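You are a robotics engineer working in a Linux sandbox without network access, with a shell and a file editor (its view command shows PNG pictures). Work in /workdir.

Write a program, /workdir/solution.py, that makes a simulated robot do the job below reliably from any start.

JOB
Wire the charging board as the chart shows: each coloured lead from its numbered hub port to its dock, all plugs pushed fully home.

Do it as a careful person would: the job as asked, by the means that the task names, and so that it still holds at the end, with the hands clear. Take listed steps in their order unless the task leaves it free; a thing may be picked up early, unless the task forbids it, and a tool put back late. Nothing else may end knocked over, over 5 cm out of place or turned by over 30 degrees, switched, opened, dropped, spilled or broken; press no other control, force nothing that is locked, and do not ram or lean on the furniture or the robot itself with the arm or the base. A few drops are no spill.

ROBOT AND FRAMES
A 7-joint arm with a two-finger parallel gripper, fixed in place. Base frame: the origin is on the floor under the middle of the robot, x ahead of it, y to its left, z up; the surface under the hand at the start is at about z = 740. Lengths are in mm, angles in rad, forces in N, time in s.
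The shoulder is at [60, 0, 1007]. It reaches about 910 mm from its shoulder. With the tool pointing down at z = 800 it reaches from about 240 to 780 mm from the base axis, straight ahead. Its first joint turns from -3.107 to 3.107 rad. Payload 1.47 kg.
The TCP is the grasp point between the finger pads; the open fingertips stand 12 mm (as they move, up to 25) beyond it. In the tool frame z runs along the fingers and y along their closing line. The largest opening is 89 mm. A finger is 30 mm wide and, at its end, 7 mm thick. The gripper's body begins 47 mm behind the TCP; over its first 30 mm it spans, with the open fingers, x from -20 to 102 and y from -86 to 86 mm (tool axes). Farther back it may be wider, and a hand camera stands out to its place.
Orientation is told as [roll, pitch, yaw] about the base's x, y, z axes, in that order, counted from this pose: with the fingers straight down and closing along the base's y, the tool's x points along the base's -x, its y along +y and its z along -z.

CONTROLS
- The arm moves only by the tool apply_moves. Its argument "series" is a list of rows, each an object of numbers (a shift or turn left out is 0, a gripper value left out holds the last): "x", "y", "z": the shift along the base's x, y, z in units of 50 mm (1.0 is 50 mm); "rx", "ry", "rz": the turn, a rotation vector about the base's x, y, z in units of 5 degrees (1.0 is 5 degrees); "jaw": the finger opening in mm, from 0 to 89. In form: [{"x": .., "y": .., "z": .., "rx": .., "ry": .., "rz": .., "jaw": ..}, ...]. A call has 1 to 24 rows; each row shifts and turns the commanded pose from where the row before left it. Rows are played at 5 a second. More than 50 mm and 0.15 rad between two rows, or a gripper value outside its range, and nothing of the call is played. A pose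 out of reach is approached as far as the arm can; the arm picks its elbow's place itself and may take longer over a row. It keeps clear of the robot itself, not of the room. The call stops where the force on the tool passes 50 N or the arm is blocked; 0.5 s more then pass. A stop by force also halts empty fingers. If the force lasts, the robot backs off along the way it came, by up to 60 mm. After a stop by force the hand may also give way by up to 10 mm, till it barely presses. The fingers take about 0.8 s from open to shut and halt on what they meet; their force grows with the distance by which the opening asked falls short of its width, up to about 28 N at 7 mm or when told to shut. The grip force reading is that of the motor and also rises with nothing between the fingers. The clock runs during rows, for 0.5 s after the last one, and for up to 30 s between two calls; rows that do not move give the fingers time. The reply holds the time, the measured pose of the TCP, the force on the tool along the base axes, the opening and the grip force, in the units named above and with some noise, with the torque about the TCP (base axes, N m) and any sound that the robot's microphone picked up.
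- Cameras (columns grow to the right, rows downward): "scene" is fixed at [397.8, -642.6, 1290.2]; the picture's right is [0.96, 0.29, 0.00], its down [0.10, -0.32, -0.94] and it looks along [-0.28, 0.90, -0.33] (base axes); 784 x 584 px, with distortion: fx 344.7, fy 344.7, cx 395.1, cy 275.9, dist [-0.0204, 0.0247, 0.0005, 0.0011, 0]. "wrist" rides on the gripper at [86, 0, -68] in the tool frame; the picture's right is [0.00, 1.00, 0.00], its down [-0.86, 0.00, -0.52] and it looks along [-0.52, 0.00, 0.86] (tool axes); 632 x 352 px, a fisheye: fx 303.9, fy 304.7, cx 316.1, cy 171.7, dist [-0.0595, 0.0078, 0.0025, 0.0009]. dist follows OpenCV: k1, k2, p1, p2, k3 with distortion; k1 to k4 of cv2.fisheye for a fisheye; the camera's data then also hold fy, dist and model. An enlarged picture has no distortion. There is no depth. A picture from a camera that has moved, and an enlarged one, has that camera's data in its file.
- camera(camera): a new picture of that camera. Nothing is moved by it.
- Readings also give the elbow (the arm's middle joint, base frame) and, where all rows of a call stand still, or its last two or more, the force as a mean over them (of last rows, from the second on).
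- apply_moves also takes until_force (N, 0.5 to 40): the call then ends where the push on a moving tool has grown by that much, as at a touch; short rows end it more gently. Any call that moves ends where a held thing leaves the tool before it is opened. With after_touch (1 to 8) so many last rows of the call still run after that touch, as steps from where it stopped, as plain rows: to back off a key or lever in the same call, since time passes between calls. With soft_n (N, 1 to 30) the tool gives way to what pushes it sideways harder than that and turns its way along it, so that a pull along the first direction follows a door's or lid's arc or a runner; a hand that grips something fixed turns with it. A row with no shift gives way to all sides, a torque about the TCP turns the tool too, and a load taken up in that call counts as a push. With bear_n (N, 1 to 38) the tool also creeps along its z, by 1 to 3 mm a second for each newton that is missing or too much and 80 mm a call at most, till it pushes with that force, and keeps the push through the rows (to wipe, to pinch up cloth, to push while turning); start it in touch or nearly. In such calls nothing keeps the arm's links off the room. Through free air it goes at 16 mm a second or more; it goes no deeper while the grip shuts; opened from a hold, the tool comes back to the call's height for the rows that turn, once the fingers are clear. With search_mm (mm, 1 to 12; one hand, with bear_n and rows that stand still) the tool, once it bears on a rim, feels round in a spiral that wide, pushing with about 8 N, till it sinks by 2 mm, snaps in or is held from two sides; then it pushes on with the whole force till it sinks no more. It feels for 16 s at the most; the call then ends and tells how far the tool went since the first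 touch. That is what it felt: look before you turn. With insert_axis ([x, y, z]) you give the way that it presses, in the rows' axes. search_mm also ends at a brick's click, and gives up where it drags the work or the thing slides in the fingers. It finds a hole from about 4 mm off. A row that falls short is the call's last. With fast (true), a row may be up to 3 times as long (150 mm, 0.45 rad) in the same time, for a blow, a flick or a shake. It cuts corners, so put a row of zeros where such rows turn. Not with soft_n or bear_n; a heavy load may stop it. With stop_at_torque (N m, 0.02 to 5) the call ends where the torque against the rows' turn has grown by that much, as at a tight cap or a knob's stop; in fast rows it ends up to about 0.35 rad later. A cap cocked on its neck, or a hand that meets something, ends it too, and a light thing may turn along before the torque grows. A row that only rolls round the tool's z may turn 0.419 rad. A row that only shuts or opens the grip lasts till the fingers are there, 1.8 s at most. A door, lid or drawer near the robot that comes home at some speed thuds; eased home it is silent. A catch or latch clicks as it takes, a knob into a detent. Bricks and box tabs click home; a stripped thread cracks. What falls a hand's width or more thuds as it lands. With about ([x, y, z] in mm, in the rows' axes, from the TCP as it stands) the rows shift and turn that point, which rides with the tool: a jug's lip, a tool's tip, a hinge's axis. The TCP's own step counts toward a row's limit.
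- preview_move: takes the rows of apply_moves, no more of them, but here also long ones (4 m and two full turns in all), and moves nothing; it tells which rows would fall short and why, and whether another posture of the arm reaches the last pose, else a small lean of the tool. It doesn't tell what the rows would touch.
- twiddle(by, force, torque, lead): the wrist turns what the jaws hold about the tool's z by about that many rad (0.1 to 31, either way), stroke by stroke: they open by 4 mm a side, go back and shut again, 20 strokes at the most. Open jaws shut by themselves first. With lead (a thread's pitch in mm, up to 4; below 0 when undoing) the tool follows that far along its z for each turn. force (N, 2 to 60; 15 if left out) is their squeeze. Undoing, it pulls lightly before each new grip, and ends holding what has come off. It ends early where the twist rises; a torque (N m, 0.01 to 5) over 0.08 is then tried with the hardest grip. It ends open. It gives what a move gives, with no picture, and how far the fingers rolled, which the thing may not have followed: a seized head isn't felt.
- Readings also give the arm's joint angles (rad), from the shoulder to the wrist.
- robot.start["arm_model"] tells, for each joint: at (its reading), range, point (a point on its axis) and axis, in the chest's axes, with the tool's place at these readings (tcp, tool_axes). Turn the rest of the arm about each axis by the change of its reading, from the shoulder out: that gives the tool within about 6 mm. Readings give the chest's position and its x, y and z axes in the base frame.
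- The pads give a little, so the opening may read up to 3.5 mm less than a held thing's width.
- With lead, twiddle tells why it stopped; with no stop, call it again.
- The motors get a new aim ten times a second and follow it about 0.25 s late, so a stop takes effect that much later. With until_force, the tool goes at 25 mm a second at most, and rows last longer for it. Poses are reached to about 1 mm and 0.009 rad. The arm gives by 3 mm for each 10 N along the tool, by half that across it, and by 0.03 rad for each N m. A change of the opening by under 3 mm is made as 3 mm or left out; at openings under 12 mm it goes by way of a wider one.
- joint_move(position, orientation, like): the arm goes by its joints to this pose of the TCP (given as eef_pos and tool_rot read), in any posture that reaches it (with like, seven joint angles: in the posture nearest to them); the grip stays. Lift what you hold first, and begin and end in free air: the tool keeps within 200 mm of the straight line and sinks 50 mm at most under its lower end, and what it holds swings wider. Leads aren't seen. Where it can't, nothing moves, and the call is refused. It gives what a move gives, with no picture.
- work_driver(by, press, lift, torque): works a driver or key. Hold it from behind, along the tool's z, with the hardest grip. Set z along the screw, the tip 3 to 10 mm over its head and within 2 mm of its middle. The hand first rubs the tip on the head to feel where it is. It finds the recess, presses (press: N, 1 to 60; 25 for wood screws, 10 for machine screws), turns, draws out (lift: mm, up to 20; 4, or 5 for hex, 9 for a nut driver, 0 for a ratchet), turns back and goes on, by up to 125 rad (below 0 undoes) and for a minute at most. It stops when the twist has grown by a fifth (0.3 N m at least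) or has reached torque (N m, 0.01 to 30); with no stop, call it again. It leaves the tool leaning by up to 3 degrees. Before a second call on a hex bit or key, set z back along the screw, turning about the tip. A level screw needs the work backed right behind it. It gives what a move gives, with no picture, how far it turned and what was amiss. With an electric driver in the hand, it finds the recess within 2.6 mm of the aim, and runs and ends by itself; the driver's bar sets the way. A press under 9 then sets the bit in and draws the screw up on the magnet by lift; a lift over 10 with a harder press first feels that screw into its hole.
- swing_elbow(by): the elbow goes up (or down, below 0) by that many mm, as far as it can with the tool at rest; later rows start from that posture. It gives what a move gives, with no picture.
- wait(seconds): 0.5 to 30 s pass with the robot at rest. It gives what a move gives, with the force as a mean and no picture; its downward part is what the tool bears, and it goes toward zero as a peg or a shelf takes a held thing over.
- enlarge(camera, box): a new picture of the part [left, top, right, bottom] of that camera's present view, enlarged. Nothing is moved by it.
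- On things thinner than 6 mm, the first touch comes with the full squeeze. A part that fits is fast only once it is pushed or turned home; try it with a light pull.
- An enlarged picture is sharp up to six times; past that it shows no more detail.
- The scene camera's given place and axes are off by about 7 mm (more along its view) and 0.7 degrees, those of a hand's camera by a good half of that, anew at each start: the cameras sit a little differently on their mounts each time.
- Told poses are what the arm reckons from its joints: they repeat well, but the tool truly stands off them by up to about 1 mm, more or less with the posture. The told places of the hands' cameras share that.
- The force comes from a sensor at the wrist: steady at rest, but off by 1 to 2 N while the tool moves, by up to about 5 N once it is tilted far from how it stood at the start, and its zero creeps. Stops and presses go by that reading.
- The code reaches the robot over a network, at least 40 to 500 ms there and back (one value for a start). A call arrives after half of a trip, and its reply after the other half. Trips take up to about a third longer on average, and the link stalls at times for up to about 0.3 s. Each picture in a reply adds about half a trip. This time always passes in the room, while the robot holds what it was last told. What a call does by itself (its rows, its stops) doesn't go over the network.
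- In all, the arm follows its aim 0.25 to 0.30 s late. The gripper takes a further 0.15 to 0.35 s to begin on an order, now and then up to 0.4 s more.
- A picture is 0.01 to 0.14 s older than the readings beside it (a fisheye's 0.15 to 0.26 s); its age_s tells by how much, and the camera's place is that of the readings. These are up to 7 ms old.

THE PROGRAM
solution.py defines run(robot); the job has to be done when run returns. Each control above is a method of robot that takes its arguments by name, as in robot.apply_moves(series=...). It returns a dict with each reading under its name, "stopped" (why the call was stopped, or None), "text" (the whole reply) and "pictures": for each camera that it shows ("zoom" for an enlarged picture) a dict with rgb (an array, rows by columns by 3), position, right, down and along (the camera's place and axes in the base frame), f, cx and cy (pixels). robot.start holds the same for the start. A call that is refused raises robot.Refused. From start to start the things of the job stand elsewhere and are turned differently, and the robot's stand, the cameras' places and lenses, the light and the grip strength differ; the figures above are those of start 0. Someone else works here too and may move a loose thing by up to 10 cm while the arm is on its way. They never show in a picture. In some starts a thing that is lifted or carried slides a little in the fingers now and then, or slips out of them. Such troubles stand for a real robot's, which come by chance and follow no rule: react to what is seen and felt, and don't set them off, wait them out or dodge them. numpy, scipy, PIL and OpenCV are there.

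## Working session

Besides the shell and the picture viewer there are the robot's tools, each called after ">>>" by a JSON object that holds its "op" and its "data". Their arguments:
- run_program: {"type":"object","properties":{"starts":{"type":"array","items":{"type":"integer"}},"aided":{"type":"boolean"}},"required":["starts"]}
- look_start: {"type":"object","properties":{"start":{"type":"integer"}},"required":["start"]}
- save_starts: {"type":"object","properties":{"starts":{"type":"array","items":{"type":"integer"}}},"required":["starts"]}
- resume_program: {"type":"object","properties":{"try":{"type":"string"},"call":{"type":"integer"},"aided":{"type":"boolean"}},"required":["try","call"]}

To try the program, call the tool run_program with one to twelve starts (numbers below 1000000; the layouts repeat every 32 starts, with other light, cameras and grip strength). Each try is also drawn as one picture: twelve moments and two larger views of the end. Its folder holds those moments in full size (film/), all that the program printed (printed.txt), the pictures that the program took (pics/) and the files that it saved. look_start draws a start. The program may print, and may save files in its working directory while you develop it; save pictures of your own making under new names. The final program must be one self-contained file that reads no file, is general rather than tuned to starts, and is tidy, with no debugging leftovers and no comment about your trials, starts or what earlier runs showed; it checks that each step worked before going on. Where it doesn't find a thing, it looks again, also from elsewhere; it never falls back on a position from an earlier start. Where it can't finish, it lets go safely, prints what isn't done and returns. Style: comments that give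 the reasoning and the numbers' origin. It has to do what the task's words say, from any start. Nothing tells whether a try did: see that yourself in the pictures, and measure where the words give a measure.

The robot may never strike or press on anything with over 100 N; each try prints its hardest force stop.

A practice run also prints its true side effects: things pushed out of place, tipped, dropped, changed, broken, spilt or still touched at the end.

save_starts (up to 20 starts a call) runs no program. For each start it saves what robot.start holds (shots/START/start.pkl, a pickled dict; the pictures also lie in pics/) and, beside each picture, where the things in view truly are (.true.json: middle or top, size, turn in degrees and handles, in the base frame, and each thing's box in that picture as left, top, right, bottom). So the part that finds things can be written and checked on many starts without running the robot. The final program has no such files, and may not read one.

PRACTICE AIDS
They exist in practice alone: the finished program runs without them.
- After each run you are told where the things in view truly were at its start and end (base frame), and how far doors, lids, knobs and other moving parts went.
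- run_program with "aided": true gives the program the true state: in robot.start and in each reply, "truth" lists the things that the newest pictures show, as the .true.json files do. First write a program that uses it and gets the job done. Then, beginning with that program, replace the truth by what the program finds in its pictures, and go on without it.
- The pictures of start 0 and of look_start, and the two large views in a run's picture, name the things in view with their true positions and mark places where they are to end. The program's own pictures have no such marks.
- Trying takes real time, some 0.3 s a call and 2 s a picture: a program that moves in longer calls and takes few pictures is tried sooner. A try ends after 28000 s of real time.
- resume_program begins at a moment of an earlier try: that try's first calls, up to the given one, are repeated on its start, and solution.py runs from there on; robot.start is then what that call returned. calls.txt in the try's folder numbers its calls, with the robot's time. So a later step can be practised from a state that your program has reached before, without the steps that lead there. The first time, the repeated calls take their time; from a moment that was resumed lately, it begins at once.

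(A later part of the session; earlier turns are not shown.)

```bash
cd /workdir; cat dev/src/60_survey.py
```

```text
class End:
    """One end of a lead, and the socket that it belongs in."""

    def __init__(self, colour, kind, u, name):
        self.colour, self.kind, self.u, self.name = colour, kind, u, name
        self.home = False
        self.other = None

    def __str__(self):
        return f"{self.colour} plug for {self.name}"

    def seated(self, board):
        return Plug(self.colour, self.kind, board.socket(self.u), attitude(board.yaw))


class Lead:
    """A lead's two ends, hub end first, and how the work on it has gone."""

    def __init__(self, port, colour, dock):
        self.colour = colour
        self.ends = (End(colour, USB_A, PORTS[port], f"port {port}"),
                     End(colour, USB_C if abs(DOCKS[dock]) < 200 else BARREL, DOCKS[dock], f"the {dock}"))
        self.ends[0].other, self.ends[1].other = self.ends[::-1]
        self.steps = self.troubles = 0


GRIP = 21.0


class Grasp:
    """Where the fingers come down on the table, their heading and their opening."""

    def __init__(self, point, yaw, opening):
        self.point, self.yaw, self.opening = at_height(point, TABLE), yaw, opening

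    def area(self, alongs, sides):
        return grid(self.point, heading(self.yaw), np.array(alongs), heading(self.yaw + np.pi / 2), np.array(sides))

    def tcp(self, tilt):
        """The TCP's place when the fingertips touch the table."""
        return self.point + UP * 15 * abs(np.sin(tilt)) + attitude(self.yaw, tilt)[:, 2] * FINGERTIP


def grasp_of(plug):
    return Grasp(plug.along(-GRIP), plug.yaw, (plug.kind.height if plug.on_side else plug.kind.width) + 10)


class Survey:
    """A map of the leads on the table before the board, at 1 mm a pixel."""

    US = span(-500, 500, 1)
    NS = span(-330, 10, 1)
    STATIONS = (-270, 0, 270)

    def __init__(self, views, board, ends, failed):
        self.board, self.views, self.failed = board, views, failed
        self.points = grid(board.point(0, 0, TABLE + 4), board.u, self.US, board.n, self.NS)
        self.edge = self.table_edge(views[1])
        self.seated = {}
        for end in ends:
            plug = end.seated(board).fitted(views[self.station(end.u)], IN_SOCKET)
            if plug.support > (0.35 if end.home else 0.6):
                self.seated[end] = plug
        maps = [view.sample(self.points, view.colours, cv2.INTER_NEAREST) for view in views]
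        self.colours = np.choose(self.station(self.US), maps)
        self.colours[self.NS > -1] = 0
        self.plugs = {}
        for colour in COLOURS:
            loose = [end for end in ends if end.colour == colour and end not in self.seated]
            if loose:
                self.assign(loose, [plug for view, u in zip(views, self.STATIONS) for plug in self.spot(view, u, loose)])

    def station(self, u):
        return np.argmin([abs(u - station) for station in self.STATIONS], axis=0)

    def table_edge(self, view):
        _, saturation, value = hsv(view.sample(self.points[:, abs(self.US) < 150]))
        grey = ((saturation < 0.22) & (value > 0.6 * np.median(value))).mean(axis=1) > 0.5
        return self.NS[np.argmax(np.cumsum(0.5 - grey))]

    def cells(self, points):
        """Row and column of the map for each point."""
        u, n, _ = np.moveaxis(self.board.local(points), -1, 0)
        return (np.clip(np.round(n - self.NS[0]).astype(int), 0, len(self.NS) - 1),
                np.clip(np.round(u - self.US[0]).astype(int), 0, len(self.US) - 1))

    def spot(self, view, station, loose):
        """Plugs of a lead in one view: thick places of its colour, tried with a template and then fitted."""
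        colour = loose[0].colour
        colours = view.colours.copy()
        for plug in self.seated.values():
            colours[cv2.dilate(plug.silhouette(view), np.ones((7, 7), np.uint8)) > 0] = 9
        colours = view.sample(self.points, colours, cv2.INTER_NEAREST)
        own = (colours == COLOURS[colour]).astype(np.float32)
        cover = np.maximum(own, 0.4 * (colours > 0))
        thick = (cv2.blur(own, (9, 9)) > 0.7) & (abs(self.US - station) < 160 + abs(self.US) // 4) & (self.NS[:, None] < 0)
        middles = self.points[::2, ::2][thick[::2, ::2]]
        if not len(middles):
            return []
        inside = list(product(range(-12, 13, 3), (-4, 0, 4))) + list(product(range(-27, -14, 2), (-1, 1)))
        outside = (list(product((17, 19), (-4, -2, 0, 2, 4))) + list(product((-25, -22, -19), (-8, -6, 6, 8)))
                   + list(product((-10, -3, 3, 10), (-12, 12))))
        yaws = np.radians(np.arange(0, 360, 7.5))
        scores = np.zeros((len(yaws), len(middles)))
        for score, yaw in zip(scores, yaws):
            for offsets, seen, weight in ((inside, cover, 1.0), (outside, own, -0.7)):
                score += weight * seen[self.cells(middles[:, None] + offsets @ attitude(yaw)[:, :2].T)].mean(axis=1)
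        found = []
        while scores.max() > 0.6 and len(found) < 5:
            i, j = np.unravel_index(scores.argmax(), scores.shape)
            front = middles[j] + heading(yaws[i]) * BODY / 2
            found.append(lying(colour, [end.kind for end in loose], front, yaws[i], view))
            scores[np.ix_(np.cos(yaws - yaws[i]) > 0, np.linalg.norm(middles - middles[j], axis=1) < 14)] = 0
        return found

    def assign(self, loose, found):
        taken = []
        for plug in sorted(found, key=lambda plug: -plug.support):
            end = next(end for end in loose if end.kind is plug.kind)
            if plug.support > 0.5 and end not in self.plugs and all(np.linalg.norm(plug.middle - t) > 10 for t in taken):
                self.plugs[end] = plug
                taken.append(plug.middle)

    def beside(self, colour, other):
        """The cells of one lead that adjoin the other."""
        near = cv2.dilate((self.colours == COLOURS[other]).astype(np.uint8), np.ones((7, 7), np.uint8))
        return (self.colours == COLOURS[colour]) & (near > 0)

    def lies_under(self, colour, other):
        """Whether the other lead crosses over this one, which then shows in pieces that end at it."""
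        _, pieces, stats, _ = cv2.connectedComponentsWithStats((self.colours == COLOURS[colour]).astype(np.uint8))
        return np.sum(stats[np.unique(pieces[self.beside(colour, other)]), cv2.CC_STAT_AREA] > 30) > 1

    def trace(self, plug):
        """Points 4 mm apart, from a plug's front along its cable for as long as that can be followed."""
        own = np.maximum(self.colours == COLOURS[plug.colour], 0.6 * (self.colours > 0))
        own = cv2.GaussianBlur(own, (0, 0), 1.2)
        path = [at_height(plug.along(-x), TABLE) for x in span(0, BODY + 8, 4)]
        yaw, turns = plug.yaw + np.pi, span(-0.6, 0.6, 0.06)
        while len(path) < (CABLE_LENGTH + BODY) / 4:
            ways = np.array([heading(yaw + turn) for turn in turns])
            scores = own[self.cells(path[-1] + ways[:, None] * span(3, 13, 2)[:, None])].mean(axis=1) - 0.3 * turns ** 2
            if scores.max() < 0.35:
                break
            yaw += turns[scores.argmax()]
            path.append(path[-1] + 4 * heading(yaw))

    def reachable(self, grasp):
        """Whether the hand gets there past the board, the things on it and the seated plugs."""
        half = grasp.opening / 2
        knuckles = self.board.local(grasp.area((-15, 15), (-half - 52, half + 52)))
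        body = self.board.local(grasp.area((-103, 55), (-86, 86)))
        u, n, _ = self.board.local(grasp.area((-17, 0, 17), span(-half - 34, half + 34, 4))).T
        return (knuckles[..., 1].max() < -3 and body[..., 1].max() < 36 + 40 * abs(np.sin(2 * (grasp.yaw - self.board.yaw)))
                and self.board.local(grasp.point)[1] > self.edge + 4 and radius(grasp.point) < 700
                and not any(np.any((abs(u - end.u) < 11) & (n > -48)) for end in self.seated))

    def open_to(self, grasp, colour):
        """Whether the fingers would come down on the bare table, with that lead alone between them."""
        if any(np.linalg.norm(grasp.point - point) < 10 for point in self.failed) or not self.reachable(grasp):
            return False
        sides = span(-grasp.opening / 2 - 8, grasp.opening / 2 + 8, 1)
        seen = self.colours[self.cells(grasp.area(span(-17, 17, 1), sides))]
        own = (seen == COLOURS[colour]) & (abs(sides) < grasp.opening / 2 - 1)[:, None]
        return np.sum((seen > 0) & ~own) < 8

    def can_grip(self, end):
        return end in self.plugs and self.open_to(grasp_of(self.plugs[end]), end.colour)

    def pinch_at(self, point, yaw, width, colour):
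        """The narrowest free grasp on a lead that runs through the point along yaw, or None."""
        ways = product((10, 18, 28), (0, 0.3, -0.3, 0.55, -0.55), (0, np.pi))
        grasps = (Grasp(point, yaw + twist + flip, width + gap) for gap, twist, flip in ways)
        return next((grasp for grasp in grasps if self.open_to(grasp, colour)), None)

    def pinches(self, end, dice):
        """Free grasps on a lead, each with the path from the plug to it where that could be followed."""
        found = []
        path = self.trace(self.plugs[end]) if end in self.plugs else []
        for i in range(5, len(path) - 4):
            chord = path[i - 4] - path[i + 4]
            grasp = self.pinch_at(path[i], np.arctan2(chord[1], chord[0]), end.kind.width if i < 12 else CABLE, end.colour)
            if grasp is not None:
                found.append((grasp, path[:i + 1]))
            if len(found) > 24:
                break
        if found:
            return found[::4]
        own = self.points[self.colours == COLOURS[end.colour]]
        for point in dice.permutation(own)[:60]:
            near = own[np.linalg.norm(own - point, axis=1) < 12]
            way = np.linalg.svd(near - near.mean(axis=0), full_matrices=False)[2][0]
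            grasp = self.pinch_at(near.mean(axis=0), np.arctan2(way[1], way[0]), CABLE, end.colour)
            if grasp is not None and self.board.local(point)[1] < -70:
                return [(grasp, None)]
        return []

    def room(self, gone):
        """For each cell, how far it is from the board, the table's edge and the leads, but for what is gone."""
        room = cv2.distanceTransform(((self.colours == 0) | gone).astype(np.uint8), cv2.DIST_L2, 3)
        return np.minimum(room, np.minimum(-55 - self.NS, self.NS - self.edge)[:, None])

    def places(self, margin, away=90):
        """Points of the table, 10 mm apart, that the arm reaches with ease."""
        places = self.points[::10, ::10].reshape(-1, 3) - 4 * UP
        u, n, _ = self.board.local(places).T
        return places[(abs(u) < 450) & (n < -away) & (n > self.edge + margin) & (radius(places) < 650)]

    def landing(self, end, dice):
        """Where the lead's other plug is to lie once this end is plugged in."""
        places = self.places(70, 125)
        room = self.room(self.colours == COLOURS[end.colour])[self.cells(places)]
        chord = np.linalg.norm(places - self.board.point(end.u, -40, TABLE), axis=1)
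        onward = np.linalg.norm(places - self.board.point(end.other.u, -150, TABLE), axis=1)
        scores = (np.minimum(room, 70) - 0.5 * np.maximum(chord - 330, 0) - 0.25 * np.maximum(250 - chord, 0)
                  - 0.02 * onward + dice.normal(0, 1, len(places)))
        log('  landing', self.board.local(places[scores.argmax()]), f'room {room[scores.argmax()]:.0f} chord {chord[scores.argmax()]:.0f}') #DEV
        return places[scores.argmax()]

    def plan_pull(self, ends, dice):
        """A pinch on a lead and a place to draw it to, such that one of these plugs comes to lie in the clear."""
        places = self.places(60)
        plans = []
        for end in ends:
            own = self.colours == COLOURS[end.colour]
            tether = np.linalg.norm(places - self.board.point(end.other.u, -40, TABLE), axis=1) * (end.other in self.seated)
            for grasp, path in self.pinches(end, dice):
                way = places - grasp.point
                distance = np.linalg.norm(way, axis=1) + 1e-6
                if path is None:
                    scores = np.minimum(self.room(own)[self.cells(places)], 50) / 2 - 0.2 * abs(distance - 150) - np.maximum(tether - 250, 0)
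                else:
                    stretch = cv2.polylines(np.zeros_like(self.colours), [np.array(self.cells(path)[::-1], np.int32).T], False, 1, 40)
                    room = self.room(own & (stretch > 0))
                    length = 4.0 * (len(path) - 6)
                    back = path[5] - places
                    apart = np.linalg.norm(back, axis=1, keepdims=True) + 1e-6
                    stiff = np.exp(-(length / 90) ** 2)
                    ends_at = stiff * (path[5] + way) + (1 - stiff) * (places + back * np.minimum(length / apart, 1))
                    along = way @ (path[-1] - path[-5]) / (16 * distance)
                    scores = (np.minimum(room[self.cells(ends_at)], 50) + 0.3 * np.minimum(room[self.cells(places)], 25)
                              - 0.04 * distance - 0.04 * length + 15 * np.minimum(along - 0.3, 0) - 100 * (distance < 40)
                              - 0.2 * np.maximum(distance - 220, 0) - np.maximum(tether + length - CABLE_LENGTH + 50, 0))
                scores += dice.normal(0, 1.5, len(places))
                plans.append((scores.max(), grasp, places[scores.argmax()]))
        if not plans:
            raise Trouble(f"the {ends[0].colour} lead has no free place to take hold of")
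        return max(plans, key=lambda plan: plan[0])[1:]

    def plan_drag(self, lead, other, dice):
        """A grasp on a plug, and a place so far off that its whole lead comes out from under the other."""
        ends = [end for end in lead.ends if self.can_grip(end)]
        if not ends:
            return self.plan_pull(lead.ends, dice)
        places = self.places(70, 120)
        crossing = self.points[self.beside(lead.colour, other.colour)].mean(axis=0)
        room = self.room(self.colours == COLOURS[lead.colour])[self.cells(places)]
        scores = np.minimum(room, 45) + 0.3 * np.minimum(np.linalg.norm(places - crossing, axis=1), 500)
        return grasp_of(self.plugs[ends[0]]), places[(scores + dice.normal(0, 1, len(places))).argmax()]
```

```bash
cd /workdir; cat dev/src/70_job.py
```

```text
TILT = 0.14
HOIST_TILT = 0.7
HANG = 490.0
GAP = 1.5


class Job:
    def __init__(self, hand, board, wiring):
        self.hand, self.board = hand, board
        self.leads = [Lead(port, colour, dock) for port, (colour, dock) in wiring.items()]
        self.ends = [end for lead in self.leads for end in lead.ends]
        self.dice = np.random.default_rng(0)
        self.failed = []
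        self.grasp = None
        self.on_top = None

    def work(self):
        aside = np.zeros(3)
        for _ in range(80):
            lead = None
            try:
                survey = self.survey(aside)
                lead = self.choose(survey)
                dev_survey(self, survey, [lead.colour] if lead else []) #DEV
                if lead is None:
                    return
                lead.steps += 1
                self.advance(lead, survey)
                aside = np.zeros(3)
            except Trouble as trouble:
                print(trouble)
                log('TROUBLE', trouble) #DEV
                if lead is not None:
                    lead.troubles += 1
                if self.grasp is not None:
                    self.failed.append(self.grasp.point)
                self.let_go()
                aside = self.dice.uniform(-1, 1, 3) * [40, 20, 20]

    def lying_on(self, lead, survey):
        """The leads that lie across this one, where neither is held by a socket."""
        loose = [other for other in self.leads if not any(end in survey.seated for end in other.ends)]
        return [other for other in loose if lead in loose and other is not lead and survey.lies_under(lead.colour, other.colour)]

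    def choose(self, survey):
        """The lead to go on with, or None."""
        over = {lead: self.lying_on(lead, survey) for lead in self.leads}

        def rank(lead):
            begun = any(end in survey.seated for end in lead.ends)
            woven = any(lead in over[other] for other in over[lead])
            nearness = [self.board.local(survey.plugs[end].middle)[1] for end in lead.ends if end in survey.plugs]
            return (-(lead.steps // 8), begun, woven, woven and any(map(survey.can_grip, lead.ends)),
                    not over[lead], lead.steps > 0, max(nearness, default=-400))

        return max((lead for lead in self.leads if lead.steps < 20 and not all(end.home for end in lead.ends)),
                   key=rank, default=None)

    def advance(self, lead, survey):
        """Take the next step with a lead."""
        for end in lead.ends:
            if end in survey.seated and not end.home:
                return self.press_again(end, survey.seated[end])
        for other in self.lying_on(lead, survey):
            log('drag from under', other.colour) #DEV
            return self.pull(*survey.plan_drag(lead, other, self.dice))
        loose = [end for end in lead.ends if end not in survey.seated]
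        free = [end for end in loose[::-1 if lead.troubles % 2 else 1] if survey.can_grip(end)]
        if not free:
            return self.pull(*survey.plan_pull(loose, self.dice))
        end = min(free, key=lambda end: survey.plugs[end].on_side)
        plug = self.examine(end, survey.plugs[end])
        if plug.on_side:
            return self.tip_over(plug)
        held = self.pick(plug)
        if len(loose) == 1 or self.on_top is lead:
            self.carry(end)
        else:
            self.hoist(end, survey)
            self.on_top = lead
        self.connect(end, held)

    def survey(self, aside):
        hand, board = self.hand, self.board
        self.grasp = None
        self.back_off()
        u = board.local(hand.pos)[0]
        hand.move(board.point(np.clip(u, -270, 270), -180, TABLE + 340), settle=0)
        views = {}
        for station in sorted(Survey.STATIONS, reverse=bool(u > 0)):
            lookout = board.point(*(aside + [station, -180, TABLE + 340]))
            yaw = hand.unwound(lookout, board.yaw + np.pi)
            if not views:
                hand.swing(lookout, yaw, -0.31)
            if not hand.move(lookout, yaw, -0.31, jaw=89, settle=2):
                raise Trouble("the arm does not get to its lookout")
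            views[station] = hand.zoom(board.point(station, -150, TABLE), 230)
        survey = Survey([views[u] for u in Survey.STATIONS], board, self.ends, self.failed)
        for end in self.ends:
            plug = survey.seated.get(end)
            end.home = end.home and plug is not None and board.local(plug.front)[1] > -GAP and abs(wrap(plug.yaw - board.yaw)) < 0.13
        return survey

    def back_off(self):
        """Straight up from among the leads, then away from the things on the board."""
        hand = self.hand
        u, n, z = self.board.local(hand.pos)
        if z < TABLE + 95:
            hand.move(at_height(hand.pos, TABLE + 95), step=12, settle=0)
        if n > -130:
            hand.move(self.board.point(u, -140, max(z, TABLE + 130)), settle=0)

    def upright(self):
        """Get out of an awkward posture, if there is room for it."""
        hand = self.hand
        _, n, z = self.board.local(hand.pos)
        if z > TABLE + 150 and n < -110 or z > TABLE + 330:
            hand.swing(hand.pos, hand.yaw, hand.tilt)

    def socket_yaw(self, end):
        return self.hand.unwound(self.board.socket(end.u), self.board.yaw)

    def hover(self, grasp, tilt, height=70):
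        hand = self.hand
        self.grasp = grasp
        above = grasp.tcp(tilt) + height * UP
        yaw = hand.unwound(above, grasp.yaw)
        u, n, _ = self.board.local(above)
        high = self.board.point(np.clip(u, -350, 350), min(n, -170), TABLE + 260)
        hand.swing(high, yaw + bearing(high) - bearing(above), tilt)
        if not hand.move(above, yaw, tilt, jaw=grasp.opening, step=25, settle=2):
            raise Trouble("the arm does not get over the lead")

    def close_on(self, grasp, tilt):
        """Feel for the table and shut the fingers just above it."""
        hand = self.hand
        low = grasp.tcp(tilt)
        hand.move(low + 50 * UP, hand.nearest(grasp.yaw), tilt, jaw=grasp.opening, settle=0)
        if hand.move(low + 6 * UP, hand.nearest(grasp.yaw), tilt, step=5, until_force=2.5):
            hand.move(low - 4 * UP, hand.nearest(grasp.yaw), tilt, step=1.5, until_force=2.5)
        height = hand.pos[2] - low[2]
        log('  touch', f'{height:.1f}', (hand.pos - low) @ hand.axes) #DEV
        if height > 2.2:
            raise Trouble(f"the fingers met something {height:.0f} mm above the table")
        hand.shift(UP, settle=1)
        hand.set_jaw(0, 5)
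        log('  grip', hand.width, hand.reply['finger_force']) #DEV
        if hand.width < 1.5:
            raise Trouble("the fingers shut on nothing")

    def guarded(self, pos, yaw=None, tilt=None, **options):
        """Move with a lead in hand; stop before a snag could draw a seated plug."""
        hand = self.hand
        width, stopped_at = hand.width, None
        while True:
            arrived = hand.move(pos, yaw, tilt, step=20, until_force=4, **options)
            if hand.width < max(width / 2, 1.5):
                raise Trouble("the lead slipped out of the fingers")
            if arrived:
                return
            log('  stop', self.board.local(hand.pos), hand.force, hand.width, (hand.reply["stopped"] or "")[:70]) #DEV
            if stopped_at is not None and np.linalg.norm(hand.pos - stopped_at) < 40:
                raise Trouble("the move with the lead is held up")
            stopped_at = hand.pos
            if not hand.reply["stopped"]:
                self.upright()

    def let_go(self):
        """Lay down what the fingers hold, away from the board, and open them."""
        hand, board = self.hand, self.board
        if 1.5 < hand.width < 21 and hand.reply["finger_force"] > 5:
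            u, n, z = board.local(hand.pos)
            if z > TABLE + FINGERTIP + 8:
                self.upright()
                if n > -110:
                    hand.move(board.point(u, -110, z), step=10, until_force=15)
                if z > TABLE + 100:
                    along = np.sign(u) * max(z - TABLE - 250, 0)
                    low = board.point(u - along, np.clip(n, -170, -110), TABLE + 80)
                    hand.move(low, hand.carried(low), TILT, step=20, until_force=15)
                hand.move(at_height(hand.pos, TABLE + FINGERTIP - 2), step=5, until_force=2.5)
            hand.set_jaw(hand.width + 9)
        elif hand.width < 12:
            hand.set_jaw(14)
        self.back_off()

    def pull(self, grasp, place):
        hand = self.hand
        log('pull', self.board.local(grasp.point), f'{np.degrees(wrap(grasp.yaw - self.board.yaw)):.0f} {grasp.opening:.0f}', self.board.local(place)) #DEV
        self.hover(grasp, 0.0)
        self.close_on(grasp, 0.0)
        lift = 25 + np.linalg.norm(place - grasp.point) / 15
        self.guarded(hand.pos + lift * UP)
        self.guarded(at_height(place, hand.pos[2]), hand.carried(place))
        self.let_go()

    def examine(self, end, plug):
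        """Hover over a plug and find its pose anew from close by."""
        hand = self.hand
        log('connect', end) #DEV
        self.hover(grasp_of(plug), TILT)
        view = hand.zoom(plug.middle, 40)
        dump('h', view, self.board) #DEV
        before = plug #DEV
        plug = lying(end.colour, [end.kind, end.other.kind], plug.front, plug.yaw, view)
        log('  hover', plug.kind.name, f'{plug.support:.2f}', self.board.local(plug.middle), plug.middle - before.middle, np.degrees([plug.rise, plug.roll])) #DEV
        if plug.support < 0.6 or plug.kind is not end.kind:
            raise Trouble(f"the {end} is not where it was seen")
        return plug

    def tip_over(self, plug):
        """Roll a plug that lies on its narrow side past its balance, and let it fall flat."""
        hand, board = self.hand, self.board
        self.close_on(grasp_of(plug), 0.0)
        self.guarded(hand.pos + 18 * UP)
        u, n, z = board.local(hand.pos)
        tips = board.point(u, min(n, -140), z - FINGERTIP)
        self.guarded(tips + FINGERTIP * UP)
        roll = self.dice.choice([-0.8, 0.8])
        log('  tip over', roll) #DEV
        self.guarded(tips + attitude(hand.yaw, 0, roll)[:, 2] * FINGERTIP, roll=roll)
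        hand.set_jaw(hand.width + 14)
        hand.move(hand.pos + 50 * hand.axes[:, 2], roll=roll, step=10)
        self.failed.append(self.grasp.point)

    def pick(self, plug):
        """Grip a plug by its body and lift it; returns its pose in the hand."""
        hand = self.hand
        self.close_on(grasp_of(plug), TILT)
        held = self.gripped(plug)
        self.guarded(hand.pos + 40 * UP)
        return held

    def hoist(self, end, survey):
        """Lift the lead till it hangs free, and lay it down on top of the others on the way to the socket."""
        hand, board = self.hand, self.board
        side = np.sign(bearing(board.socket(end.u)) - np.pi - self.socket_yaw(end))

        def over(spot, height):
            yaw = bearing(spot) - np.pi - side * hand.EASY_TURN
            return spot + 40 * heading(yaw) + height * UP, yaw

        places = survey.places(80, 165)
        start = places[np.linalg.norm(places - hand.pos, axis=1).argmin()]
        self.guarded(start + 250 * UP, hand.carried(start))
        hand.swing(*over(start, 250), 0.3)
        self.guarded(*over(start, HANG + 55), HOIST_TILT)
        landing = survey.landing(end, self.dice)
        yaw = over(landing, 0)[1]
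        ahead = heading(yaw + np.clip(wrap(board.yaw - yaw), -0.45, 0.45))
        self.guarded(*over(landing - 30 * ahead, HANG + 55), HOIST_TILT)
        self.guarded(*over(landing - 30 * ahead, HANG), HOIST_TILT)
        self.guarded(*over(landing + 70 * ahead, HANG - 70), HOIST_TILT)
        lane = board.point(end.u, -190, TABLE)
        height = HANG - 70 - np.linalg.norm(landing + 70 * ahead - lane)
        self.guarded(*over(lane, max(height, 150)), 0.3)

    def carry(self, end):
        """Take a plug over the other leads to the front of its socket, with slack in its own."""
        hand, board = self.hand, self.board
        u, n, _ = board.local(hand.pos)
        u, n = np.array([u - end.other.u, n + 40]) * min(1, 300 / np.hypot(u - end.other.u, n + 40)) + [end.other.u, -40]
        for place in (board.point(u, min(n, -140), TABLE + 200), board.point(end.u, -140, TABLE + 170)):
            self.guarded(place, hand.carried(place))
        hand.swing(hand.pos, self.socket_yaw(end), TILT)

    def gripped(self, plug):
        hand = self.hand
        if abs(hand.width - plug.kind.width) > 0.8:
            raise Trouble(f"the grip on the {plug.colour} plug reads {hand.width} mm")
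        held = plug.seen_from(hand.pos, hand.axes)
        return Plug(plug.colour, plug.kind, held.front * [1, 0, 1], attitude(0, held.rise))

    def press_again(self, end, plug):
        """Take hold of a plug that is in its socket, but askew or not fully home, and push it in straight."""
        hand = self.hand
        log('press again', end, self.board.local(plug.front)) #DEV
        grasp, height = grasp_of(plug), SOCKET_Z - TABLE - 5
        grasp.yaw = self.board.yaw
        self.hover(grasp, TILT, height + 40)
        if not hand.move(grasp.tcp(TILT) + height * UP, step=5, settle=3, until_force=4):
            raise Trouble(f"the fingers do not get round the {end}")
        zero = hand.force
        hand.set_jaw(0, 5)
        held = self.gripped(plug)
        socket = self.board.socket(end.u)
        hand.shift(-self.offset(held, socket)[0] * self.board.u, 3, settle=1)
        self.push(end, held, socket, zero)
        hand.set_jaw(end.kind.width + 9)
        end.home = True

    def connect(self, end, held):
        hand, board = self.hand, self.board
        socket = board.socket(end.u)
        self.guarded(self.place_for(held, socket - 60 * board.n + 40 * UP), self.socket_yaw(end), tilt_for(held))
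        self.guarded(self.place_for(held, socket - 25 * board.n + 25 * UP))
        self.guarded(self.place_for(held, socket - 16 * board.n))
        for across, up in ((0, 0), (0, 0), (0, 1), (0, -1), (1, 0), (-1, 0)):
            held, target, ray = self.sight(end, held)
            target = target + ray * self.feel_face(held, target) + across * board.u + up * UP
            self.set_tip(held, target - 5 * board.n, step=4)
            self.set_tip(held, target - 3 * board.n)
            self.set_tip(held, target - 1.5 * board.n, settle=3)
            if self.push(end, held, target, hand.force):
                hand.set_jaw(end.kind.width + 9)
                end.home = True
                return
            hand.shift(-12 * board.n, 4, settle=1)
        raise Trouble(f"the {end} does not go in")

    def place_for(self, held, tip):
        """The TCP's place that puts the held plug's tip there, square to the board."""
        return tip - attitude(self.board.yaw, tilt_for(held)) @ held.tip

    def set_tip(self, held, tip, **options):
        return self.hand.move(self.place_for(held, tip), self.hand.nearest(self.board.yaw), tilt_for(held), **options)

    def sight(self, end, held):
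        """From one picture: how the plug sits in the hand, where its socket is, and the line of sight."""
        hand, board = self.hand, self.board
        socket = board.socket(end.u)
        for _ in range(3):
            self.set_tip(held, socket - 10 * board.n, step=5, settle=2, until_force=4)
            view = hand.zoom(socket - 25 * board.n, 30)
            dump('s', view, board) #DEV
            plug = in_fingers(held.placed(hand.pos, hand.axes), view)
            before = held #DEV
            held = plug.seen_from(hand.pos, hand.axes)
            seen = find_socket(view, board, end.u, 4)
            log('  sight', f'{plug.support:.2f}', held.tip, held.tip - before.tip, f'{np.degrees(plug.rise):.1f}', None if seen is None else board.local(seen) - [end.u, 0, SOCKET_Z], hand.width, np.round(hand.reply['joint angles'], 1)) #DEV
            if plug.support < 0.6 or abs(held.rise + tilt_for(held)) > 0.08 or held.front[0] < 17:
                raise Trouble(f"the {end} has slid in the fingers")
            if seen is not None and np.linalg.norm(plug.tip + 10 * board.n - seen) < 2.5:
                return held, seen, (seen - view.centre) / ((seen - view.centre) @ board.n)
        raise Trouble(f"the socket for the {end} is not to be seen")

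    def offset(self, held, target):
        """The tip's place from target, along the board's axes."""
        tip = held.placed(self.hand.pos, self.hand.axes).tip
        return self.board.local(tip) - self.board.local(target)

    def feel_face(self, held, target):
        """How much farther than reckoned the tip goes till it touches the face above the socket."""
        hand, board = self.hand, self.board
        self.set_tip(held, target + 8 * UP - 6 * board.n, step=4)
        self.set_tip(held, target + 8 * UP - 4 * board.n, settle=3)
        zero = hand.force #DEV
        hand.shift(11 * board.n, 22, until_force=2.5)
        hand.shift(1.5 * board.n, settle=2)
        deeper = self.offset(held, target)[1]
        log('  face', self.offset(held, target), f'{(hand.force - zero) @ board.n:.1f}') #DEV
        hand.shift(-6 * board.n, 2)
        if deeper > 6:
            raise Trouble("the tip did not meet the face where it should")
        return deeper

    def push(self, end, held, target, zero):
        hand, board = self.hand, self.board
        axes = np.array([board.u, board.n, UP])
        hand.heard = ""
        trace = [self.offset(held, target)] #DEV
        for _ in range(24):
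            side, push, lift = axes @ (hand.force - zero) * [1, -1, 1]
            depth = self.offset(held, target)[1]
            trace.append(f"{depth:.1f}/{push:.0f}" + '*' * ('snap' in hand.heard)) #DEV
            if "snap" in hand.heard and push > 15 or push > 38 or push > 14 and depth < 1.0 or depth > end.kind.tip + 3:
                break
            hand.shift(np.array([0.3 * side, 2.2 if push > 2 else 1.2, 0.3 * lift + 0.4 * (push > 2)]) @ axes, settle=1)
        for _ in range(4):
            side, push, lift = axes @ (hand.force - zero)
            if max(abs(side), abs(push), abs(lift)) < 2:
                break
            hand.shift(np.array([0.3 * side, 0.45 * push + 0.17 * lift, 0.3 * lift + 0.17 * push]) @ axes, 2, settle=1)
        log('  push', *trace, 'end', self.offset(held, target), axes @ (hand.force - zero)) #DEV
        return "snap" in hand.heard


def tilt_for(held):
    """The hand's tilt that levels the held plug, as far as the hand's body stays off the docks."""
    return np.clip(-held.rise, 0.05, 0.3)


def run(robot):
    hand = Hand(robot)
    board = locate_board(hand)
    log('mount', hand.mount[:3], hand.mount[3:] * 100, board.origin, np.degrees(board.yaw)) #DEV
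    wiring = {1: ("blue", "face brush"), 2: ("orange", "toothbrush"), 3: ("green", "flosser"), 4: ("red", "lash curler")}
    job = Job(hand, board, wiring)
    job.work()
    print('rounds', ROUND[0], 'left', [str(e) for e in job.ends if not e.home]) #DEV
```

```bash
cd /workdir; cat dev/src/40_board.py dev/src/45_locate.py; cat dev/sv.py dev/sub.py dev/t_cross.py; ls runs | tail -40; ls shots | head -50
```

```text
class Board:
    """The board's frame: u to the right along it, n into its faces, from the hub's middle."""

    def __init__(self, x, y, yaw):
        self.yaw = yaw
        self.origin = np.array([x, y, 0.0])
        self.u, self.n = heading(yaw - np.pi / 2), heading(yaw)

    def point(self, u, n, z):
        return self.origin + u * self.u + n * self.n + z * UP

    def local(self, points):
        return (np.asarray(points) - self.origin) @ np.array([self.u, self.n, UP]).T

    def socket(self, u):
        return self.point(u, 0, SOCKET_Z)


def spot_board(views):
    """The board's rough pose and a score from 0 to 1, by its white, black and wooden parts."""
    step = 5.0
    xs = span(-900, 1000, step)
    layers = [(BOX_TOP, [(u, 40, 4, 36) for u in DOCKS.values()], "white", 0.3),
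              (BOX_TOP, [(0, 78, 4, 70)], "black", 0.3),
              (PLANK_TOP - 5, [(u, 12, 0, 8) for u in (-360, -235, -105, 105, 235, 360)], "wood", 0.2),
              (SOCKET_Z, [(u, 40, -2, 2) for u in DOCKS.values()], "white", 0.1),
              (TABLE, [(0, 370, -45, -10)], "grey", 0.1)]
    maps = []
    for z, _, kind, _ in layers:
        points = grid(z * UP, heading(0), xs, heading(np.pi / 2), xs)
        votes = [(v.sample(points, surface_map(v.rgb, kind)), v.sample(points).max(-1) > 0) for v in views]
        maps.append(sum(v for v, _ in votes) / np.maximum(sum(seen for _, seen in votes), 1).astype(np.float32))
    best = (-1.0, None)
    offsets = span(-400, 400, step)
    around = grid(np.zeros(3), heading(0), offsets, heading(np.pi / 2), offsets)
    for yaw in np.radians(np.arange(0, 360, 2)):
        u, n, _ = np.moveaxis(Board(0, 0, yaw).local(around), -1, 0)
        score = 0
        for seen, (_, patches, _, weight) in zip(maps, layers):
            kernel = sum((abs(u - middle) <= half) & (n >= near) & (n <= far) for middle, half, near, far in patches)
            score = score + weight * cv2.filter2D(seen, -1, kernel / kernel.sum(), borderType=cv2.BORDER_CONSTANT)
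        score[points @ heading(yaw) < 300] = 0
        row, column = np.unravel_index(score.argmax(), score.shape)
        if score[row, column] > best[0]:
            best = (score[row, column], Board(xs[column], xs[row], yaw))
    return best


def surface_map(rgb, kind):
    hue, saturation, value = hsv(rgb)
    plain = (saturation < 0.25) & (value > 0.25)
    value = value / np.median(value[plain])
    return {"white": np.clip((value - 0.95) / 0.25, 0, 1) * (saturation < 0.3),
            "black": (value < 0.6) & (value > 0.05) & (saturation < 0.35),
            "wood": (abs(hue - 35) < 12) & (saturation > 0.35),
            "grey": plain & (abs(value - 0.9) < 0.3)}[kind].astype(np.float32)


def find_socket(view, board, u, reach):
    """Where on the face the socket expected at u appears, within reach (mm), or None."""
    step = 0.125
    half = 8.5 if u in PORTS.values() else 6.5 if abs(u) < 200 else 5.25
    a, b = np.meshgrid(span(-half, half, step), span(-5, 5, step))
    if u in PORTS.values():
        pattern = np.exp(-np.maximum(abs(a) - 7.1, abs(b) - 3.25) ** 2 / 0.4)
    elif abs(u) < 200:
        pattern = np.clip(2 * np.maximum(abs(a) - 5.0, abs(b) - 2.1), -1, 1)
    else:
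        pattern = np.clip(2 * (np.hypot(a, b) - 3.6), -1, 1)
    face = grid(board.socket(u), board.u, span(-half - reach, half + reach, step), UP, span(-5 - reach, 5 + reach, step))
    grey = cv2.cvtColor(view.sample(face), cv2.COLOR_RGB2GRAY).astype(np.float32)
    match = cv2.matchTemplate(grey, pattern.astype(np.float32), cv2.TM_CCOEFF_NORMED)
    _, score, _, (column, row) = cv2.minMaxLoc(match)
    if score < (0.55 if u in PORTS.values() else 0.8):
        return None
    return face[row + a.shape[0] // 2, column + a.shape[1] // 2]


def fit_board(sightings, board):
    """The board's pose, the wrist camera's mounting error and the misfit (mm) of each sighting."""
    def misfit(x):
        guess, out = Board(*x[:3]), []
        for view, u, pixel in sightings:
            view.remount(x[3:])
            socket = guess.socket(u)
            out.extend((view.project(socket) - pixel) * view.scale(socket))
        prior = (x - start) / [30, 30, 0.1, 4, 4, 4, 0.007, 0.007, 0.007]
        return np.r_[out, 0.2 * prior]

    start = np.r_[board.origin[:2], board.yaw, np.zeros(6)]
    fit = least_squares(misfit, start, loss="soft_l1", f_scale=0.3, x_scale=[1, 1, .003, 1, 1, 1, .003, .003, .003])
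    return Board(*fit.x[:3]), fit.x[3:], np.hypot(*fit.fun[:-9].reshape(-1, 2).T)


def locate_board(hand):
    """Find the board roughly, then fit it and the wrist camera's mount to its sockets."""
    views = [View(picture) for picture in hand.robot.start["pictures"].values()]
    score, board = spot_board(views)
    hand.move(at_height(hand.pos, max(hand.pos[2], 1090)), jaw=89)
    ahead = bearing(board.origin if score > 0.55 else hand.pos)
    for turn in (0.0, 0.6, -0.6, 1.2, -1.2):
        lookout = at_height(SHOULDER + 330 * heading(ahead + turn), 1090)
        hand.move(lookout, hand.unwound(lookout, ahead + turn - 0.25), 0.15)
        view = hand.look()
        score, board = spot_board([view])
        if score > 0.65:
            hand.white = white_of(view.rgb)
            try:
                return sight_sockets(hand, board)
            except Trouble as trouble:
                print(trouble)
                hand.move(at_height(hand.pos - 60 * board.n, 1090), tilt=0.15)
    raise Trouble("the charging board was not found")


def sight_sockets(hand, board):
    tour = [(0.0, -0.35, 0.5, 100, 90), (-170.0, 0.0, 0.3, 100, 110), (-300.0, 0.3, 0.5, 90, 90),
            (0.0, -0.7, 0.15, 80, 110), (170.0, -0.7, 0.5, 90, 90), (300.0, -0.85, 0.3, 100, 110),
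            (0.0, 0.8, 0.3, 130, 110)]
    sightings = []
    hand.move(board.point(0, -180, TABLE + 200), hand.unwound(board.origin, board.yaw - 0.35, 0.1), 0.3)
    for u, turn, tilt, back, height in tour:
        place = at_height(board.socket(u) - back * heading(board.yaw + turn), TABLE + height)
        yaw = hand.unwound(place, board.yaw + turn, 0.3)
        if abs(yaw - hand.yaw) > np.pi:
            hand.move(board.point(u, -180, TABLE + 130), yaw, tilt)
        hand.move(place, yaw, tilt, settle=2)
        view = hand.zoom(board.socket(u), 35 if u else 75)
        for socket in [u] if u else PORTS.values():
            seen = find_socket(view, board, socket, 16)
            if seen is not None:
                sightings.append((view, socket, view.project(seen)))
        if sightings:
            board, hand.mount, misfit = fit_board(sightings, board)
    good = [s for s, miss in zip(sightings, misfit) if miss < 0.7] if sightings else []
    if len(good) < 7 or len({view for view, _, _ in good}) < 4:
        raise Trouble(f"only {len(good)} sightings of sockets agree")
    board, hand.mount, _ = fit_board(good, board)
    return board
import sys,glob,pickle,os,re
for f in sorted(glob.glob('dev/src/[1-7]*.py')): exec(''.join(l for l in open(f) if '#DEV' not in l))
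np.set_printoptions(precision=1,suppress=True,linewidth=200)
WIR={1: ("blue", "face brush"), 2: ("orange", "toothbrush"), 3: ("green", "flosser"), 4: ("red", "lash curler")}
def loadv(f):
    d=pickle.load(open(f,'rb')); v=View(d['pictures']['x'],white=d['white']); v.centre=d['centre']; v.axes=d['axes']; v.tool=d['tool']; v.pos=d['pos']; v.hand=d['hand']; return v,Board(*d['board'])
def ends_of(D,k):
    ends=Job(None,None,WIR).ends
    for e,h in zip(ends,pickle.load(open(f'{D}/{k:02d}home.pk','rb'))): e.home=h
    return ends
def survey_of(D,k):
    V=[loadv(f'{D}/{k:02d}v{i}.pkl') for i in range(3)]; return Survey([v for v,_ in V],V[0][1],ends_of(D,k),[])
def ortho(D,k,step=1.6):
    V=[loadv(f'{D}/{k:02d}v{i}.pkl') for i in range(3)]; b=V[0][1]; us=span(-500,500,step); ns=span(-330,30,step)[::-1]
    G=grid(b.point(0,0,744),b.u,us,b.n,ns); near=np.argmin([abs(us-u) for u in Survey.STATIONS],0)
    im=np.choose(near[None,:,None],[v.sample(G,cv2.GaussianBlur(v.rgb,(0,0),step*.5)) for v,_ in V])[:,:,::-1].copy()
    px=lambda u,n:(int((u+500)/step),int((30-n)/step))
    blk=[t for t in open(D+'/log.txt').read().split('--- ')[1:] if t.startswith(f'{k} ')]
    if blk:
        m=re.search(r'pull \[(.*?)\] (\S+) (\S+) \[(.*?)\]',blk[0])
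        if m:
            a,c=[list(map(float,m.group(i).split())) for i in(1,4)]; cv2.arrowedLine(im,px(*a[:2]),px(*c[:2]),(255,255,255),1,cv2.LINE_AA,tipLength=.1)
        m=re.search(r'landing \[(.*?)\]',blk[0])
        if m: cv2.circle(im,px(*map(float,m.group(1).split()[:2])),5,(255,255,255),1,cv2.LINE_AA)
        m=re.search(r'connect (.*)',blk[0]) or re.search(r'next: (.*?);',blk[0]); cv2.putText(im,m.group(1).replace(' plug for','')+(' TROUBLE' if 'TROUBLE' in blk[0] else ''),(80,im.shape[0]-6),0,.45,(255,255,255),1,cv2.LINE_AA)
    cv2.putText(im,f'{D.split("start")[1][-4:]}:{k}',(3,im.shape[0]-6),0,.45,(0,255,255),1,cv2.LINE_AA); return im
if __name__=='__main__':
    ims=[]; step=float(os.environ.get('STEP',1.6)); C=int(os.environ.get('C',3))
    for a in sys.argv[1:]:
        D,_,ks=a.partition(':'); D=D if '/' in D else sorted(glob.glob(f'runs/*_start{D}'))[-1]
        allk=sorted(int(os.path.basename(f)[:2]) for f in glob.glob(D+'/*home.pk'))
        ks=allk if not ks else [k for p in ks.split(',') for k in (range(int(p.split('-')[0]),int(p.split('-')[-1])+1)) if k in allk]
        ims+=[ortho(D,k,step) for k in ks]
    while len(ims)%C: ims.append(ims[0]*0)
    cv2.imwrite('dev/v.jpg',np.vstack([np.hstack(ims[i:i+C]) for i in range(0,len(ims),C)]))
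def sub(f,a,b):
    f='/workdir/dev/src/'+f; s=open(f).read(); assert s.count(a)==1,(f,s.count(a),a); open(f,'w').write(s.replace(a,b))
import sys; sys.argv=sys.argv[:1]
exec(open('dev/sv.py').read().split("if __name__")[0])
ims=[]
for s,side in [(2,-1),(3,0),(6,0),(11,1),(14,0),(16,0),(19,0),(20,0),(21,1),(24,0),(25,-1),(31,0)]:
    D=sorted(glob.glob(f'runs/02*_start{s}'))[-1]
    V=[loadv(f'{D}/01v{i}.pkl') for i in range(3)]; b=V[0][1]
    sv=survey_of(D,1)
    pairs=[(a,c) for a in COLOURS for c in COLOURS if a!=c and sv.lies_under(a,c)]
    print(s,pairs)
    us=[b.local(sv.points[sv.beside(a,c)].mean(0))[0] for a,c in pairs]
    for sd in sorted({int(np.sign(u)) for u in us}):
        step=.8; U=span(-200,200,step)+sd*170; N=span(-290,0,step)[::-1]
        im=V[1+sd][0].sample(grid(b.point(0,0,744),b.u,U,b.n,N))[:,:,::-1].copy()
        cv2.putText(im,str(s),(5,20),0,.7,(0,255,255),2); ims.append(im)
while len(ims)%3: ims.append(ims[0]*0)
cv2.imwrite('dev/v.jpg',np.vstack([np.hstack(ims[i:i+3]) for i in range(0,len(ims),3)]))
008_start9
009_start0
010_start0
011_start0
012_start0
013_start0
013_start11
013_start13
013_start5
014_start0
014_start13
015_start13
016_start13
017_start1
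017_start13
017_start20
017_start3
017_start6
017_start7
018_start13
019_start13
020_start1
020_start13
020_start20
020_start3
020_start6
020_start7
021_start11
021_start12
021_start14
021_start16
021_start17
021_start19
021_start2
021_start21
021_start24
021_start25
021_start31
021_start6
022_start17
0
1
10
11
12
13
14
15
16
17
18
19
2
20
21
22
23
24
25
26
27
28
29
3
30
31
4
5
6
7
8
9
```

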